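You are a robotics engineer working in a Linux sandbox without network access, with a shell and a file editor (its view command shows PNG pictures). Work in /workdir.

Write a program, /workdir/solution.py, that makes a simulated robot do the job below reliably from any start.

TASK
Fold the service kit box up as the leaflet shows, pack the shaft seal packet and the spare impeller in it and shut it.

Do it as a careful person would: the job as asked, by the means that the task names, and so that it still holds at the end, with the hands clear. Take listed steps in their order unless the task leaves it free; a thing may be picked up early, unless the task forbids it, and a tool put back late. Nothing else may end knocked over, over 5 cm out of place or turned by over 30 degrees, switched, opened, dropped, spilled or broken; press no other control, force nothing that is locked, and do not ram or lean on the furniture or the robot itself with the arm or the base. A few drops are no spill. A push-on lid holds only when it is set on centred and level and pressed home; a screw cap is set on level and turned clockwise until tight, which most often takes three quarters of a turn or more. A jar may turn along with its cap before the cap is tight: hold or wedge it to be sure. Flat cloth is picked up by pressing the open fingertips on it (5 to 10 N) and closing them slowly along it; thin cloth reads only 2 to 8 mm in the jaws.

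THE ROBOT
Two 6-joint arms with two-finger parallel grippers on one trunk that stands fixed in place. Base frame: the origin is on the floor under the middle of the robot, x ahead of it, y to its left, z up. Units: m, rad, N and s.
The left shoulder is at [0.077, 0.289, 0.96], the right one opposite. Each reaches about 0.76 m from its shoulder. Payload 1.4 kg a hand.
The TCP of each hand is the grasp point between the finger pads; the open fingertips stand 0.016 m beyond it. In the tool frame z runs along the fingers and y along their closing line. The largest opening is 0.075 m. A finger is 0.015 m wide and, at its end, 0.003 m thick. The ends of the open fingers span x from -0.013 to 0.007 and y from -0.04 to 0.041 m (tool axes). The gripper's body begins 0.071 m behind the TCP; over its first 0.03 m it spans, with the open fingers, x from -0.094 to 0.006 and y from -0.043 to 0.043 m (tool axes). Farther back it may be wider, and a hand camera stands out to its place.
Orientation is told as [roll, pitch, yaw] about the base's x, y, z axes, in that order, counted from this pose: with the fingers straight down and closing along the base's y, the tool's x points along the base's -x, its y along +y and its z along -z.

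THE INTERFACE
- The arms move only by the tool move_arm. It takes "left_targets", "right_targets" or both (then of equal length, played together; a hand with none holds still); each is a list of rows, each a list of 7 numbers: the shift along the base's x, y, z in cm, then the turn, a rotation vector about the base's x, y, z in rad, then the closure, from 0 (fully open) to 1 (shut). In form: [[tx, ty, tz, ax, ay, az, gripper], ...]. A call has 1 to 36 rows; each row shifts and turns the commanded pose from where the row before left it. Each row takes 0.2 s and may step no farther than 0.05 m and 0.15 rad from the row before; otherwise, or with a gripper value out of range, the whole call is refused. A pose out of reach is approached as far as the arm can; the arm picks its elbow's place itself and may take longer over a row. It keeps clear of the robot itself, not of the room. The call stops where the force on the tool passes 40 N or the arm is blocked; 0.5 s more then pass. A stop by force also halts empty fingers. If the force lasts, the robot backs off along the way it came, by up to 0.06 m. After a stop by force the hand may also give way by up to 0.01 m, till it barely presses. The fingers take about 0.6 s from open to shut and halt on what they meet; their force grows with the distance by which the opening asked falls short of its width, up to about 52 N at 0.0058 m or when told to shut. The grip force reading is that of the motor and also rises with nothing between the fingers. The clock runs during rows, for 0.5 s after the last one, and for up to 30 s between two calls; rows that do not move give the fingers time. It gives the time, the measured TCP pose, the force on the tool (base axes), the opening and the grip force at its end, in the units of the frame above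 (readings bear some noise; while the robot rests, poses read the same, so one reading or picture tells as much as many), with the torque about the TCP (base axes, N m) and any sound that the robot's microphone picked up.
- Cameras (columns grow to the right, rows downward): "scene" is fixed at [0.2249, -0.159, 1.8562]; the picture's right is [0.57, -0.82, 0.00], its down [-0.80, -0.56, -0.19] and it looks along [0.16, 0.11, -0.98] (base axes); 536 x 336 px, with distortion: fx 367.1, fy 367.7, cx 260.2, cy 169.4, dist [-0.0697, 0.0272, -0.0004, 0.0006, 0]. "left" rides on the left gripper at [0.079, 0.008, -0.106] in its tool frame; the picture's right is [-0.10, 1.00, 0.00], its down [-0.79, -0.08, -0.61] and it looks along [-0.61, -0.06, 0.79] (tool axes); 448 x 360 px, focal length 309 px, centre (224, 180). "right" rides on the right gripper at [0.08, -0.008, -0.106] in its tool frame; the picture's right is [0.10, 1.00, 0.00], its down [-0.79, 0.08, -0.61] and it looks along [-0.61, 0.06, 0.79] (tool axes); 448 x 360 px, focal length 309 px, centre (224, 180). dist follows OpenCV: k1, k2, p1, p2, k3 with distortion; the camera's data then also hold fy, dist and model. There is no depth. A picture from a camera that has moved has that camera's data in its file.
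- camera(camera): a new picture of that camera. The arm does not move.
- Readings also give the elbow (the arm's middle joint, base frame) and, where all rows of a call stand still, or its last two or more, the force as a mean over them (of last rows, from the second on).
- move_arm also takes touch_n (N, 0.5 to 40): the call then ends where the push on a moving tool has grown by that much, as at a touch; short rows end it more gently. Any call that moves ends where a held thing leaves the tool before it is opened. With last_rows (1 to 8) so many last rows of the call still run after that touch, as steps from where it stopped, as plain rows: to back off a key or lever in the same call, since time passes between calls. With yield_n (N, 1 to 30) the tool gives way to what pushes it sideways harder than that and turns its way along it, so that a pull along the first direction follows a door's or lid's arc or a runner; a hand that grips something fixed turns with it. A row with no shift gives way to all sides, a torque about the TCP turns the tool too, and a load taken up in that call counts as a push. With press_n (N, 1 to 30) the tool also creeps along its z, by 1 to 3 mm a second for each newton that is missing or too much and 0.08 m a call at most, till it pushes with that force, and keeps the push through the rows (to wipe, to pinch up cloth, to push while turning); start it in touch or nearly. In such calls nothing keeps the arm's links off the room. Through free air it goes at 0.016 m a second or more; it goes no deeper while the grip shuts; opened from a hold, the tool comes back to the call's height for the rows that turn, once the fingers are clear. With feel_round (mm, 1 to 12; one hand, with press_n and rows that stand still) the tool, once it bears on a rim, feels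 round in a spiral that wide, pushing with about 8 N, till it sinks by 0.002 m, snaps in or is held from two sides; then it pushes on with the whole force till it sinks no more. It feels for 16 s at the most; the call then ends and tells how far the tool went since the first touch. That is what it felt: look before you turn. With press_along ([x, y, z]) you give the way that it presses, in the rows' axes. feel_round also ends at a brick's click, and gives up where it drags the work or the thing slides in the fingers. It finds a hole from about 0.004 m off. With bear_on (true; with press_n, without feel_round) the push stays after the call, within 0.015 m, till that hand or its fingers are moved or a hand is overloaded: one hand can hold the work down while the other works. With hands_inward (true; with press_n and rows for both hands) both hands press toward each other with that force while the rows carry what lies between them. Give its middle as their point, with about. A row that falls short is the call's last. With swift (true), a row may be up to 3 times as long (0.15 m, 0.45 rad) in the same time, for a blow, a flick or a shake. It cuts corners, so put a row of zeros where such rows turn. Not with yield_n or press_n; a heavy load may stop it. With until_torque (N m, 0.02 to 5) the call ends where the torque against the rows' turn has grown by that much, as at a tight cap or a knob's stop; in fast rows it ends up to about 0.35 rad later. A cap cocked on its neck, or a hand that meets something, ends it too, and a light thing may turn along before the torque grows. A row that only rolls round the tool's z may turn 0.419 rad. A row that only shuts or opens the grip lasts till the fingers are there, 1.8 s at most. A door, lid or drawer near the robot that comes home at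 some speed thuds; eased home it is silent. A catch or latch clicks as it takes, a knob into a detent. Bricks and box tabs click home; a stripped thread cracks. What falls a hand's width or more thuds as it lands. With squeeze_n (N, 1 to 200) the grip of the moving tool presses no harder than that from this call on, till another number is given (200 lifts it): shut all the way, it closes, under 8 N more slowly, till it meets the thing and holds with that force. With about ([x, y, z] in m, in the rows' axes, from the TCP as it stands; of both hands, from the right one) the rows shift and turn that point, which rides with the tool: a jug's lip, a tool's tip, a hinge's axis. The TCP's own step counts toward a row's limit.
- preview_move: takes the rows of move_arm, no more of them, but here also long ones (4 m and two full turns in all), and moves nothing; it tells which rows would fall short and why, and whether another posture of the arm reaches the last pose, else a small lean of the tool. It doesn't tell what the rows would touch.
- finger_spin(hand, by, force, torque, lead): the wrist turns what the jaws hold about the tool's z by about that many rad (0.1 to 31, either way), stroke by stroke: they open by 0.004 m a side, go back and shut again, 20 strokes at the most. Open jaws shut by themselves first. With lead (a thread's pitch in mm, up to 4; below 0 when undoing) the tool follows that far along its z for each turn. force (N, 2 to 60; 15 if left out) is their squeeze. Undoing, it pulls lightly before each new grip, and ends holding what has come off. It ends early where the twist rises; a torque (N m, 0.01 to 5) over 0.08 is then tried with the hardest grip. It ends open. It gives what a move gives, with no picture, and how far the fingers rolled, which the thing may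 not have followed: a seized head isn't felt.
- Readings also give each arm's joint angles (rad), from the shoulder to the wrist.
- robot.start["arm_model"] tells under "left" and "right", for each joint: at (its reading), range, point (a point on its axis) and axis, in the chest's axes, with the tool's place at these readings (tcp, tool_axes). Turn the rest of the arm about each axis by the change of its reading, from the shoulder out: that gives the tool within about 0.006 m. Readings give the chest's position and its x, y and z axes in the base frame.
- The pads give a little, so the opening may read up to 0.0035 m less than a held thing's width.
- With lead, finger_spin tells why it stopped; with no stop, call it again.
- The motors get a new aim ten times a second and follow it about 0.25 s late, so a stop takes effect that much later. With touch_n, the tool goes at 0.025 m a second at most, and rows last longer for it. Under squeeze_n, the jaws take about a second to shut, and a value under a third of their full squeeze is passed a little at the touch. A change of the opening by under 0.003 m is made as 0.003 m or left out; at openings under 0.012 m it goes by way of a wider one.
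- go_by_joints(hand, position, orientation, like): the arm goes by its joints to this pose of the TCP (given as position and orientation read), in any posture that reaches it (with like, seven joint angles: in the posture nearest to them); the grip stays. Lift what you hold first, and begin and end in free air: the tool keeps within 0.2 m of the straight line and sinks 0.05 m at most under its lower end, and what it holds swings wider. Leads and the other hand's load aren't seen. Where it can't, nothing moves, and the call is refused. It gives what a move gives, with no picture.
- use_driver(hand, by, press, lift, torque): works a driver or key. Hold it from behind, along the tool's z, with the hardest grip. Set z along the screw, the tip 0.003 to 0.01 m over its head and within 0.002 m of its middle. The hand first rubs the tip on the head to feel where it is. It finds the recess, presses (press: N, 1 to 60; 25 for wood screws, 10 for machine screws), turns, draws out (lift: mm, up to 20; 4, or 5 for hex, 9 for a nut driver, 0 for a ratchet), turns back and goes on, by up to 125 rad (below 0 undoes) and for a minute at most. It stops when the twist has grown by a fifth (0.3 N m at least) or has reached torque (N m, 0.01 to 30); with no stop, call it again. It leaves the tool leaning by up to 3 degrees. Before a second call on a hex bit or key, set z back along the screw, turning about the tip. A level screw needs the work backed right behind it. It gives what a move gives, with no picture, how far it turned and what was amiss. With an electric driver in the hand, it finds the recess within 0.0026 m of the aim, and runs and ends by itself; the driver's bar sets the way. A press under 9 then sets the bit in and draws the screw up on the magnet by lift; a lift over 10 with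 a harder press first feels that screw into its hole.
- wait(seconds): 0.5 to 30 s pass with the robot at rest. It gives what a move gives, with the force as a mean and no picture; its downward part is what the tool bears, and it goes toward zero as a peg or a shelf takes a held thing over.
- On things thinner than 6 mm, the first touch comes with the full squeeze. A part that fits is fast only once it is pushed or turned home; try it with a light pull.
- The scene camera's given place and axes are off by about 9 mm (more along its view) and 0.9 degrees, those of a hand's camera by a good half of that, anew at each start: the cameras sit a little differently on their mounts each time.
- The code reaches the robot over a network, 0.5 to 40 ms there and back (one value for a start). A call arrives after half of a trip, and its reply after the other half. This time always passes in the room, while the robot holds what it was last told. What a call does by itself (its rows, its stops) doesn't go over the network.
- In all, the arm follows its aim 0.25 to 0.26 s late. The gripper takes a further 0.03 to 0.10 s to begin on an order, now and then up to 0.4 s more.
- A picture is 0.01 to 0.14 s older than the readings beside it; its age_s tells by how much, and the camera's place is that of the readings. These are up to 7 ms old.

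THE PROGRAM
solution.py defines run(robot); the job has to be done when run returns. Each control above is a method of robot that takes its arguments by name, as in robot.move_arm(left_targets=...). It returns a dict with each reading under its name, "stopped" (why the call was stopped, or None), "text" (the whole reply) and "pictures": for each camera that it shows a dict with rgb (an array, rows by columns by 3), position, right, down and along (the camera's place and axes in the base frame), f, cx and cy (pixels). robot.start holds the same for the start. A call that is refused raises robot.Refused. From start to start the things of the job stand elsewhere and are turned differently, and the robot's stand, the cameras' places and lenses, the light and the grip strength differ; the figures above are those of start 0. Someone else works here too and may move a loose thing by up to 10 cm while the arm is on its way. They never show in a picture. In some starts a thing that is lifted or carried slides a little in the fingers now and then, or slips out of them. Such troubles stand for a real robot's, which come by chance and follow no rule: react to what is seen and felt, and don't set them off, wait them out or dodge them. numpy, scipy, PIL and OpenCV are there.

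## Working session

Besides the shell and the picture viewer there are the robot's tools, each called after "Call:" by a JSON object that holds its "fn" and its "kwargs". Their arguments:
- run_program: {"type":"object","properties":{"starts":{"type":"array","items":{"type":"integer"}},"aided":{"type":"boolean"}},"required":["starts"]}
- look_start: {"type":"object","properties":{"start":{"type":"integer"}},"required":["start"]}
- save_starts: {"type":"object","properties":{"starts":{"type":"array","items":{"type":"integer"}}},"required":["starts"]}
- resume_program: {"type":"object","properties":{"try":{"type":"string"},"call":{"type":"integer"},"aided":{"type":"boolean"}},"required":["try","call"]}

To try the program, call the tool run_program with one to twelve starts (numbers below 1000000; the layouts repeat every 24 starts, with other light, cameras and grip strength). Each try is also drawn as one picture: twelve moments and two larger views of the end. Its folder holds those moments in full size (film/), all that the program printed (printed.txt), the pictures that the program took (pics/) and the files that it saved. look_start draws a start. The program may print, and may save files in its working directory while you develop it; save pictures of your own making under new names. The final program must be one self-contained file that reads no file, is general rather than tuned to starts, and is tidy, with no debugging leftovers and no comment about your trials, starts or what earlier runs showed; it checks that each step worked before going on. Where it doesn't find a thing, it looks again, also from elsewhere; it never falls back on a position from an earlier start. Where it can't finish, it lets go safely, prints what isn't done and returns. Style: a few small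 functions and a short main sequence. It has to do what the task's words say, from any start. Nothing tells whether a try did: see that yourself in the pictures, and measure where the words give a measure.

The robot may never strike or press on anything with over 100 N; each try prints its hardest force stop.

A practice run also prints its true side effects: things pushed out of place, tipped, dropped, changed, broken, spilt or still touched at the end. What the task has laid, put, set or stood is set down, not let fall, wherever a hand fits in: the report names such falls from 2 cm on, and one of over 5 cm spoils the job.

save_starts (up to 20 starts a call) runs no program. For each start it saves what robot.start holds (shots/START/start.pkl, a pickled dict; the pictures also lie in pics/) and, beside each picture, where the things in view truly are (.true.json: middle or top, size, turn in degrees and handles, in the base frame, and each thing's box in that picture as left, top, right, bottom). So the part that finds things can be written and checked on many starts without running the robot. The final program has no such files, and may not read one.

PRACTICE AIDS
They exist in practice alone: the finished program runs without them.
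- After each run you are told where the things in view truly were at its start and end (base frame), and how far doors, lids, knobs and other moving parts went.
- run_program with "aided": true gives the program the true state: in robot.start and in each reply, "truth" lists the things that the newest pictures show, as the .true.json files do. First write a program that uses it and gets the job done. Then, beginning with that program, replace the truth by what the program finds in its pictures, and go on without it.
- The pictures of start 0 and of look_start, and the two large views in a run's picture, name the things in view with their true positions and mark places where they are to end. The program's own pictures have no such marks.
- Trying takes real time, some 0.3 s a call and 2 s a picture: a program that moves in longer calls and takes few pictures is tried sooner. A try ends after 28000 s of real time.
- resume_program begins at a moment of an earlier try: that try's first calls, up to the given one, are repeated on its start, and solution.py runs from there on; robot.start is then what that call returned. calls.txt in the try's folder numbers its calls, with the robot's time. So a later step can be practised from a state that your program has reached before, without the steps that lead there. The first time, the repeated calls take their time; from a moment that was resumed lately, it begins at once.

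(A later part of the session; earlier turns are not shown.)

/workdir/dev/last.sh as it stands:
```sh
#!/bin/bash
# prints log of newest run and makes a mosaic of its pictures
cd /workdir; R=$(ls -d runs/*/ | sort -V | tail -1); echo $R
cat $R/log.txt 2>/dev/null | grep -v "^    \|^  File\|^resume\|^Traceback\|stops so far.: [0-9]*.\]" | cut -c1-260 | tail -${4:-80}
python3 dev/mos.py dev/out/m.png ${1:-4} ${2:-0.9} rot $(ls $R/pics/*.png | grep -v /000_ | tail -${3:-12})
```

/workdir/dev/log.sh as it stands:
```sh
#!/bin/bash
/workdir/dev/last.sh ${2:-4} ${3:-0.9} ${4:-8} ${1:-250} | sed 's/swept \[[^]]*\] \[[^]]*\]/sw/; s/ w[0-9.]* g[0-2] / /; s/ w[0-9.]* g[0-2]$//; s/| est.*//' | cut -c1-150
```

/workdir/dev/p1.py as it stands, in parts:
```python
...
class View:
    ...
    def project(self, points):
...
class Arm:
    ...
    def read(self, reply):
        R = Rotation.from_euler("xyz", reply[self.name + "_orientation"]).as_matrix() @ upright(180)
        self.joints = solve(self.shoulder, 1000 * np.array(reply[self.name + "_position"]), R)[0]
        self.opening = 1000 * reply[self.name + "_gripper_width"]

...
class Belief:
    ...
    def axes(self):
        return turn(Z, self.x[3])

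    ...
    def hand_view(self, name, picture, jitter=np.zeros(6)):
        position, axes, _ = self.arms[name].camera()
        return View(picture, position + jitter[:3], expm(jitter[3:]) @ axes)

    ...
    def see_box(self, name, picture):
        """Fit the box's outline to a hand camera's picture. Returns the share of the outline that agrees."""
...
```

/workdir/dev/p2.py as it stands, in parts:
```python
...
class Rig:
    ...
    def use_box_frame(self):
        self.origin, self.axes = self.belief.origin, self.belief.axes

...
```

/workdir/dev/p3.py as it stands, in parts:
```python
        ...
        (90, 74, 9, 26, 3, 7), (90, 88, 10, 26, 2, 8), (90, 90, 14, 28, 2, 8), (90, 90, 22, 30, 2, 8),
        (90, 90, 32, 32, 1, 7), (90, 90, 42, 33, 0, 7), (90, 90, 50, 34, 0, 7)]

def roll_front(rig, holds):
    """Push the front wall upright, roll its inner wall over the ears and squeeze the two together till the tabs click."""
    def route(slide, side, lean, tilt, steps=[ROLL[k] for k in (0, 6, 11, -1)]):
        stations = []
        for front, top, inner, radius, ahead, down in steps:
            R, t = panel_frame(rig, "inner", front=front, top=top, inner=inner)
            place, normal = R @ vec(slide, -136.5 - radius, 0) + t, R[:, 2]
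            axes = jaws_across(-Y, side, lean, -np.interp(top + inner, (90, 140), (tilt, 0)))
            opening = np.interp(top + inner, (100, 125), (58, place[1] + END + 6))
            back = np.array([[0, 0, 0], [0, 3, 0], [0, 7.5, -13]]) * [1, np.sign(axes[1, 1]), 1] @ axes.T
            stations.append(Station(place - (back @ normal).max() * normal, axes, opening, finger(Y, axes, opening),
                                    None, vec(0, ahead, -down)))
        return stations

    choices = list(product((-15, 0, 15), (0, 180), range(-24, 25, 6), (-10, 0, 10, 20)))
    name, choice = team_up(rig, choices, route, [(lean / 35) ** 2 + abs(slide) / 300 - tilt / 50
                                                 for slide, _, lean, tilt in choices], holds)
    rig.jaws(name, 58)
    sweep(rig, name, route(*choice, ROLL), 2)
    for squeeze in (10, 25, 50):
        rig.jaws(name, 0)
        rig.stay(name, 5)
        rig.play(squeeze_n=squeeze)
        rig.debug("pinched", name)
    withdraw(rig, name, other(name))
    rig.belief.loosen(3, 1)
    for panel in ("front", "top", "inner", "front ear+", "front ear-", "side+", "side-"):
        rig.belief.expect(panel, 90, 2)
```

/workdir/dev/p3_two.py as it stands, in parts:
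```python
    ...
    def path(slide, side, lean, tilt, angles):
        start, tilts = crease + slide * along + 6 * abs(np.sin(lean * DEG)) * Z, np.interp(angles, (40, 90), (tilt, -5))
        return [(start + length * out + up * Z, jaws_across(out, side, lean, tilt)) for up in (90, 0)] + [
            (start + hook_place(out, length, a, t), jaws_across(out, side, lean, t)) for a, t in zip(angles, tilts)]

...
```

View /workdir/dev/out/m.png

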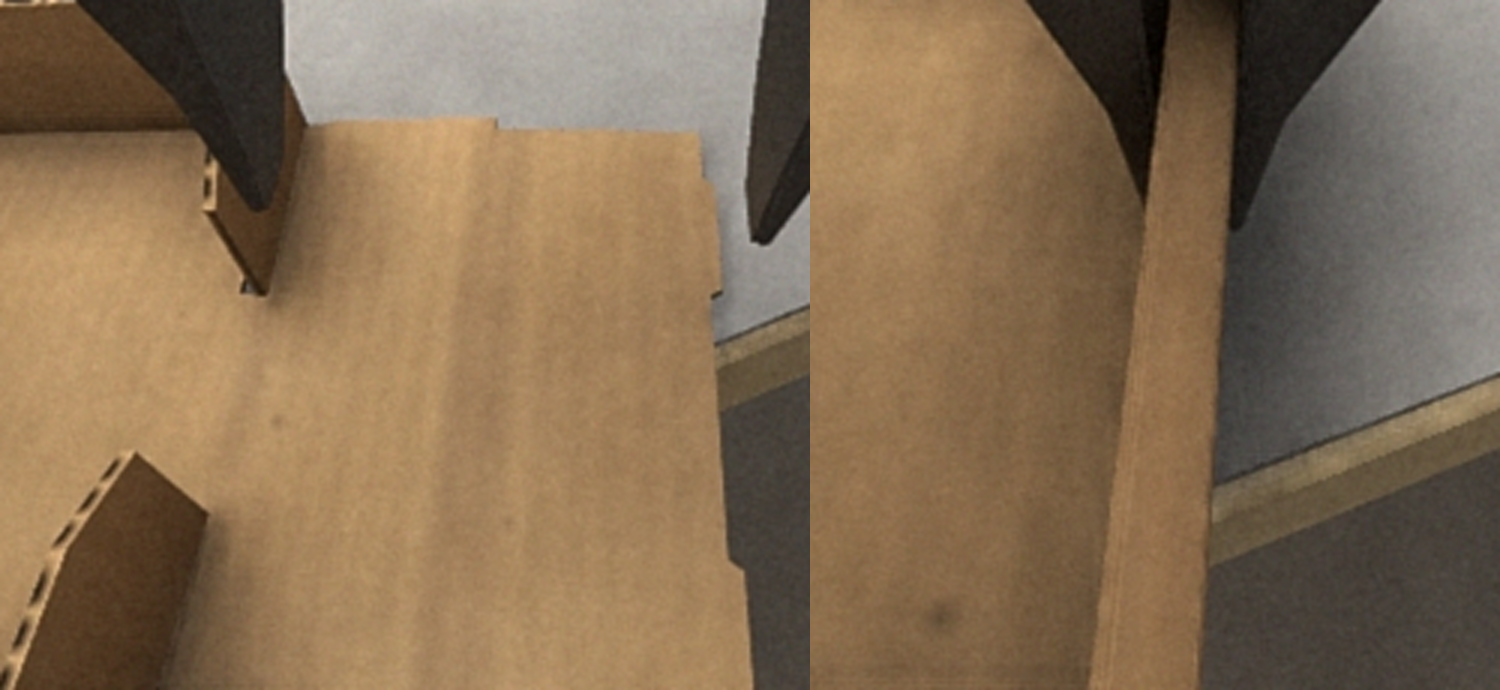

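```bash
cd /workdir; cat > dev/t11.py <<'E'
import sys; sys.path.insert(0,'/workdir/dev')
from p3 import *
import pickle,json
g=pickle.load(open('/workdir/dev/ck/030_start21_calib.pkl','rb'))[0]
for h,a in g.arms.items(): a.cal=g.belief.x[g.belief.CAL[h]]
pics=pickle.load(open('runs/030_start21/pics.pkl','rb'))
out=[]
for p in [p for p in pics if p['n']<=24 and p['cam']=='right']:
    g.arms['right'].read(p['r']); g.belief.see_box('right',p['pic']); g.use_box_frame()
    v=g.belief.hand_view('right',p['pic'])
    xs,ys=np.meshgrid(np.arange(-100,100,0.25),np.arange(-50,-200,-0.25))
    P=np.stack([xs,ys,0*xs+3],-1)@g.axes.T+g.origin
    uv=v.project(P).astype(np.float32)
    im=cv2.remap(p['pic']['rgb'],uv[...,0],uv[...,1],cv2.INTER_CUBIC)
    for y in (-60,-70,-80,-180,-190): cv2.line(im,(0,int((-50-y)*4)),(40,int((-50-y)*4)),(255,0,0),1); cv2.line(im,(380,int((-50-y)*4)),(420,int((-50-y)*4)),(255,0,0),1)
    out.append((np.mean(im[...,0]>im[...,2]+30),im))
out.sort(key=lambda o:-o[0])
cv2.imwrite('dev/out/m.png',np.hstack([o[1] for o in out[:2]])[...,::-1])
E
python3 dev/t11.py
```

```text
(no output)
```

View /workdir/dev/out/m.png

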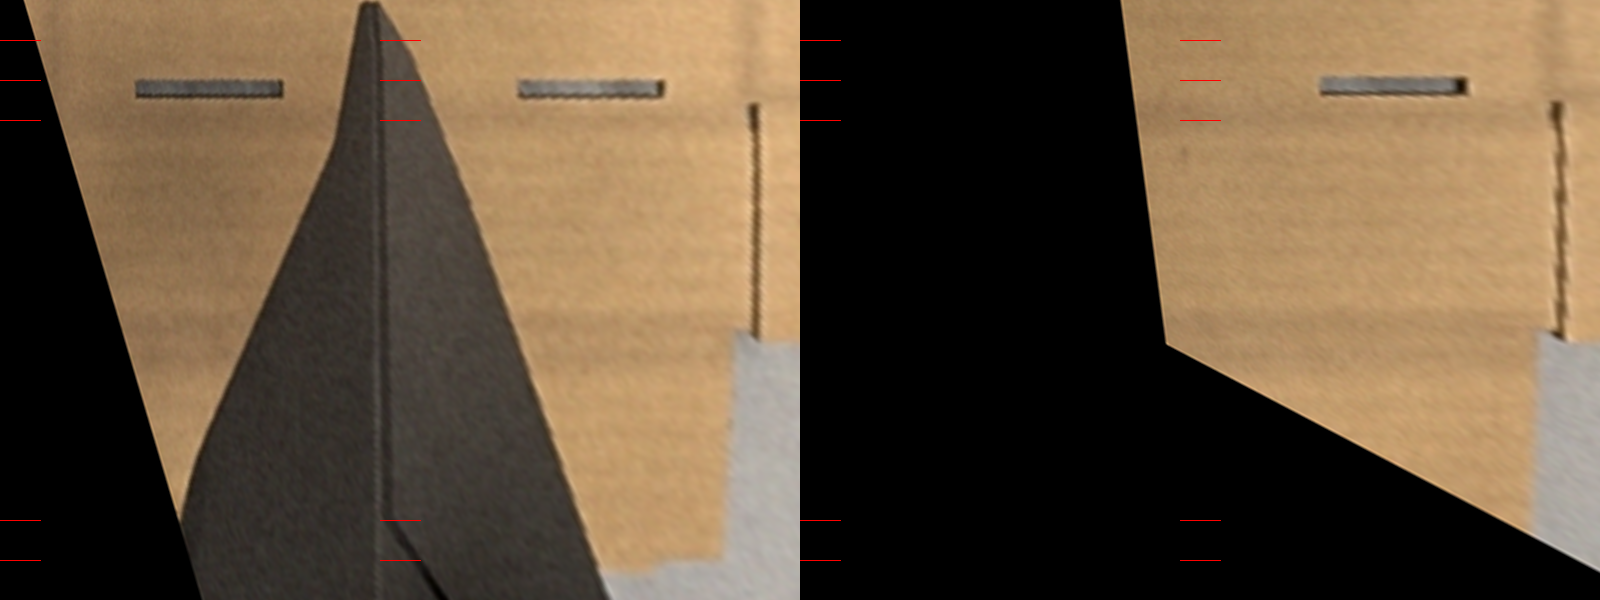

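```bash
cd /workdir; rm dev/ck/079_*; python3 - <<'E'
s=open('dev/p3.py').read()
s=s.replace('''        (90, 90, 32, 32, 1, 7), (90, 90, 42, 33, 0, 7), (90, 90, 50, 34, 0, 7)]''','''        (90, 90, 32, 32, 1, 7), (90, 90, 42, 35, 0, 7), (90, 90, 50, 39, 0, 6), (90, 90, 57, 44, 0, 5), (90, 90, 63, 50, 0, 4)]''')
s=s.replace("for squeeze in (10, 25, 50):","for squeeze in (10, 20, 30, 50):")
open('dev/p3.py','w').write(s)
E
python3 dev/dry.py 078_start21_front roll
```

```text
right [ 1.3  0.8 25.3] (0, 0, -6, 20) hold [ 0. 55.  6.] [-0.  -5.  -8.7] [ 0.   8.7 -5. ]
look 1
== roll 0.7
```

Call:
{"fn": "resume_program", "kwargs": {"try": "078_start21", "call": 195, "aided": true}}

```text
start 21: the program ran to its end; ended at 455 s after 40 calls; force stops 0; side effects: none; picture: runs/080_start21/film.png
truly, at the start (base frame, m): service kit box middle [0.501, 0.055, 0.741], turned 19.0 degrees; shaft seal packet middle [0.767, -0.179, 0.749], turned -83.0 degrees; service kit box inside top [0.5, 0.056, 0.743], turned 19.0 degrees; spare impeller middle [0.632, -0.221, 0.748], turned -42.0 degrees; service kit box lid flap middle [0.407, 0.334, 0.741], turned to 0.0 degrees (shut 90.0, open 0.0); service kit box left front ear middle [0.426, -0.079, 0.741], turned to -0.0 degrees (shut 90.0, open 0.0); service kit box lid middle [0.436, 0.245, 0.741], turned to 0.0 degrees (shut 90.0, open 0.0); service kit box left side middle [0.393, 0.018, 0.741], turned to -0.0 degrees (shut 90.0, open 0.0); service kit box left lid wing middle [0.339, 0.216, 0.741], turned to 0.0 degrees (shut 90.0, open 0.0); service kit box right lid wing middle [0.532, 0.281, 0.741], turned to 0.0 degrees (shut 90.0, open 0.0); service kit box inner wall middle [0.552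, -0.1, 0.741], turned to -0.0 degrees (shut 90.0, open 0.0); service kit box wall top middle [0.543, -0.072, 0.741], turned to -0.0 degrees (shut 90.0, open 0.0); service kit box front wall middle [0.534, -0.043, 0.741], turned to -0.0 degrees (shut 90.0, open 0.0); service kit box left back ear middle [0.361, 0.116, 0.741], turned to 0.0 degrees (shut 90.0, open 0.0); service kit box back wall middle [0.468, 0.152, 0.741], turned to -0.0 degrees (shut 90.0, open 0.0); service kit box right back ear middle [0.575, 0.188, 0.741], turned to 0.0 degrees (shut 90.0, open 0.0)
truly, at the end (base frame, m): service kit box middle [0.391, -0.034, 0.741], turned 20.0 degrees; shaft seal packet middle [0.767, -0.179, 0.749], turned -83.0 degrees; service kit box inside top [0.39, -0.032, 0.743], turned 20.0 degrees; spare impeller middle [0.632, -0.221, 0.748], turned -42.0 degrees; service kit box lid flap middle [0.292, 0.244, 0.742], turned to 0.2 degrees (shut 90.0, open 0.0); service kit box left front ear middle [0.362, -0.122, 0.768], turned to 89.6 degrees (shut 90.0, open 0.0); service kit box lid middle [0.323, 0.156, 0.742], turned to -0.2 degrees (shut 90.0, open 0.0); service kit box right lid wing middle [0.418, 0.193, 0.742], turned to 0.5 degrees (shut 90.0, open 0.0); service kit box wall top middle [0.415, -0.103, 0.796], turned to 69.6 degrees (shut 90.0, open 0.0); service kit box left lid wing middle [0.226, 0.124, 0.742], turned to 0.3 degrees (shut 90.0, open 0.0); service kit box front wall middle [0.416, -0.106, 0.768], turned to 89.8 degrees (shut 90.0, open 0.0); service kit box inner wall middle [0.414, -0.099, 0.771], turned to 108.7 degrees (shut 90.0, open 0.0); service kit box left side middle [0.309, -0.063, 0.768], turned to 90.1 degrees (shut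 90.0, open 0.0); service kit box right front ear middle [0.469, -0.084, 0.768], turned to 89.6 degrees (shut 90.0, open 0.0); service kit box right back ear middle [0.455, 0.092, 0.768], turned to -35.2 degrees (shut 90.0, open 0.0); service kit box back wall middle [0.356, 0.063, 0.742], turned to 0.1 degrees (shut 90.0, open 0.0)
truly, parts that move: service kit box lid flap turns from 90 (shut) to 0 (open) degrees: 0 at the start, 0 to 0.3 on the way, 0.2 at the end; service kit box left front ear turns from 90 (shut) to 0 (open) degrees: -0 at the start, -0 to 90.1 on the way, 89.6 at the end; service kit box lid turns from 90 (shut) to 0 (open) degrees: 0 at the start, -0.2 to 0 on the way, -0.2 at the end; service kit box left side turns from 90 (shut) to 0 (open) degrees: -0 at the start, -0 to 90.1 on the way, 90.1 at the end; service kit box left lid wing turns from 90 (shut) to 0 (open) degrees: 0 at the start, 0 to 0.3 on the way, 0.3 at the end; service kit box right lid wing turns from 90 (shut) to 0 (open) degrees: 0 at the start, 0 to 0.5 on the way, 0.5 at the end; service kit box inner wall turns from 90 (shut) to 0 (open) degrees: -0 at the start, -0 to 109.9 on the way, 108.7 at the end; service kit box wall top turns from 90 (shut) to 0 (open) degrees: -0 at the start, -0 to 98.4 on the way, 69.6 at the end
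```

```bash
cd /workdir; dev/log.sh 20
```

```text
runs/080_start21/
208 sw r:1,-63,84 P-1,5,-5 in=10 tp=14
209 sw r:2,-56,79 P-1,5,-6 in=12 tp=29
210 sw r:2,-45,64 P-0,3,-5 tp=64
211 sw r:2,-44,55 P-1,2,-6 in=11 tp=82
212 sw r:1,-45,46 P-1,1,-6 tp=96 s+=90
213 sw r:-0,-41,43 P-1,1,-5 tp=98
214 sw r:-1,-37,40 P-1,0,-5 in=15
215 sw r:-0,-38,39 P-1,-0,-5 in=18
216 sw r:-0,-43,33 P-0,-1,-4 in=30
217 sw r:-0,-43,28 P-1,-1,-6 in=36
218 sw r:-2,-43,19 P-0,-2,-3 in=45
219 sw r:-3,-45,10 P0,-2,-2 in=53
220 sw r:-3,-45,10 P0,-2,-2
221 sw r:-3,-45,10 P1,-2,-2
222 held r:-3,-45,10 P1,-2,-2
224 pinched r:-2,-47,8 P0,-2,-2 w26.7 g11 in=62 tp=96
226 pinched r:-2,-48,9 P0,-1,-2 w24.3 g17 in=71 tp=91 fr=89
228 pinched r:-3,-53,9 P0,-0,-2 w10.3 g13 in=110 tp=69 fr=90
230 pinched r:-2,-54,8 P0,-0,-2 w8.6 g44 tp=70
235 == roll box[391 -34 741] 20 t0 fe-=90 s-=90 in=109 tp=70 fr=90 be-=-32 be+=-35 s+=90 fe+=90 
```

```bash
cd /workdir; ls; ls dev dev/ck; wc -l dev/*.py solution.py; cat solution.py
```

```text
dev
pics
runs
shots
solution.py
start0
dev:
__pycache__
ba21.pkl
cal21.pkl
ck
ctl.py
dbg.py
devkit.py
dry.py
exp_over.py
fit21.pkl
fitguard.py
fitguard2.py
guardB.pkl
last.sh
lib.py
log.sh
mos.py
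mosaic.py
out
p1.py
p1b.py
p2.py
p3.py
p3_071.py
p3_073.py
p3_old.py
p3_pinch.py
p3_pump.py
p3_two.py
plan.py
press21.pkl
probe_body.pkl
probe_pair.pkl
rect.py
scan.py
sol_055.py
sol_058.py
sol_base.py
t1.py
t10.py
t11.py
t2.py
t3.py
t4.py
t5.py
t6.py
t7.py
t8.py
t9.py
tab.py
vis0.py

dev/ck:
030_start21_calib.key
030_start21_calib.pkl
055_start21_move1.key
055_start21_move1.pkl
061_start21_move2.key
061_start21_move2.pkl
069_start21_ear1.key
069_start21_ear1.pkl
069_start21_ear2.key
069_start21_ear2.pkl
069_start21_move3.key
069_start21_move3.pkl
069_start21_move4.key
069_start21_move4.pkl
069_start21_side1.key
069_start21_side1.pkl
069_start21_side2.key
069_start21_side2.pkl
075_start21_side1.key
075_start21_side1.pkl
075_start21_side2.key
075_start21_side2.pkl
076_start21_move3.key
076_start21_move3.pkl
078_start21_ear1.key
078_start21_ear1.pkl
078_start21_ear2.key
078_start21_ear2.pkl
078_start21_front.key
078_start21_front.pkl
080_start21_roll.key
080_start21_roll.pkl
    85 dev/ctl.py
    12 dev/dbg.py
    60 dev/devkit.py
    25 dev/dry.py
    98 dev/exp_over.py
    17 dev/fitguard.py
    32 dev/fitguard2.py
    92 dev/lib.py
    17 dev/mos.py
    12 dev/mosaic.py
   494 dev/p1.py
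   119 dev/p1b.py
   150 dev/p2.py
   543 dev/p3.py
   485 dev/p3_071.py
   531 dev/p3_073.py
   237 dev/p3_old.py
   309 dev/p3_pinch.py
   236 dev/p3_pump.py
   280 dev/p3_two.py
    73 dev/plan.py
    25 dev/rect.py
    18 dev/scan.py
    22 dev/sol_055.py
    24 dev/sol_058.py
    39 dev/sol_base.py
    19 dev/t1.py
    17 dev/t10.py
    18 dev/t11.py
    12 dev/t2.py
    21 dev/t3.py
    16 dev/t4.py
    36 dev/t5.py
    12 dev/t6.py
    19 dev/t7.py
    39 dev/t8.py
    15 dev/t9.py
    18 dev/tab.py
    51 dev/vis0.py
    34 solution.py
  4362 total
import sys; sys.path.insert(0,'/workdir/dev')
from p3 import *
from devkit import *
def dbg(g,tag,h=''):
    if tag.startswith(SNAP): g.picture(h)
    if not tag.startswith(QUIET): show(g,tag,h[:1])
QUIET=('bear',)
SNAP=("pinched",)
Rig.debug=dbg
def truebox(g):
    c,yaw=g.robot.box(); g.belief.x[:2]=c[:2]; g.belief.x[3]=yaw; g.use_box_frame()
def trueang(g):
    g.picture('scene')
    for n in NAMES[1:]:
        if n in g.robot.T and abs(g.robot.ang(n)-g.belief.angle(n))>1.5: g.belief.expect(n,g.robot.ang(n),2)
    g.belief.loosen(2,0.5)
def calib(g):
    truebox(g); withdraw(g,*HANDS)
    for h in HANDS: calibrate(g,h); withdraw(g,h)
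def move1(g):
    for k in range(2): slide_box(g,(420,70),45,pins(g,BASE_PLACES))
def side1(g): fold_flap(g,'side-',pins(g,BASE_PLACES,{'side-':152}),152); trueang(g)
def side2(g): fold_flap(g,'side+',pins(g,BASE_PLACES,{'side+':152}),152); trueang(g)
def move2(g): drag_blank(g,(425,30),62)
def move3(g): slide_box(g,(390,-45),18,grips(g)); trueang(g)
def ear(g,m,n): fold_ear(g,m,n,pins(g,np.r_[BASE_PLACES[::2],LID_PLACES[::2]],{('front' if n<0 else 'back')+' ear'+'+-'[m<0]:141})); trueang(g)
def ear1(g): ear(g,1,-1)
def ear2(g): ear(g,-1,-1)
def ear3(g): ear(g,1,1)
def ear4(g): ear(g,-1,1)
def front(g): fold_flap(g,'front',pins(g,FRONT_HOLDS),92); trueang(g)
def roll(g): roll_front(g,pins(g,FRONT_HOLDS)); trueang(g)
def move4(g): slide_box(g,(405,90),36,grips(g))
def run(robot): staged(robot,Rig,[calib,move1,move2,side1,side2,move3,ear1,ear2,front,roll])
```

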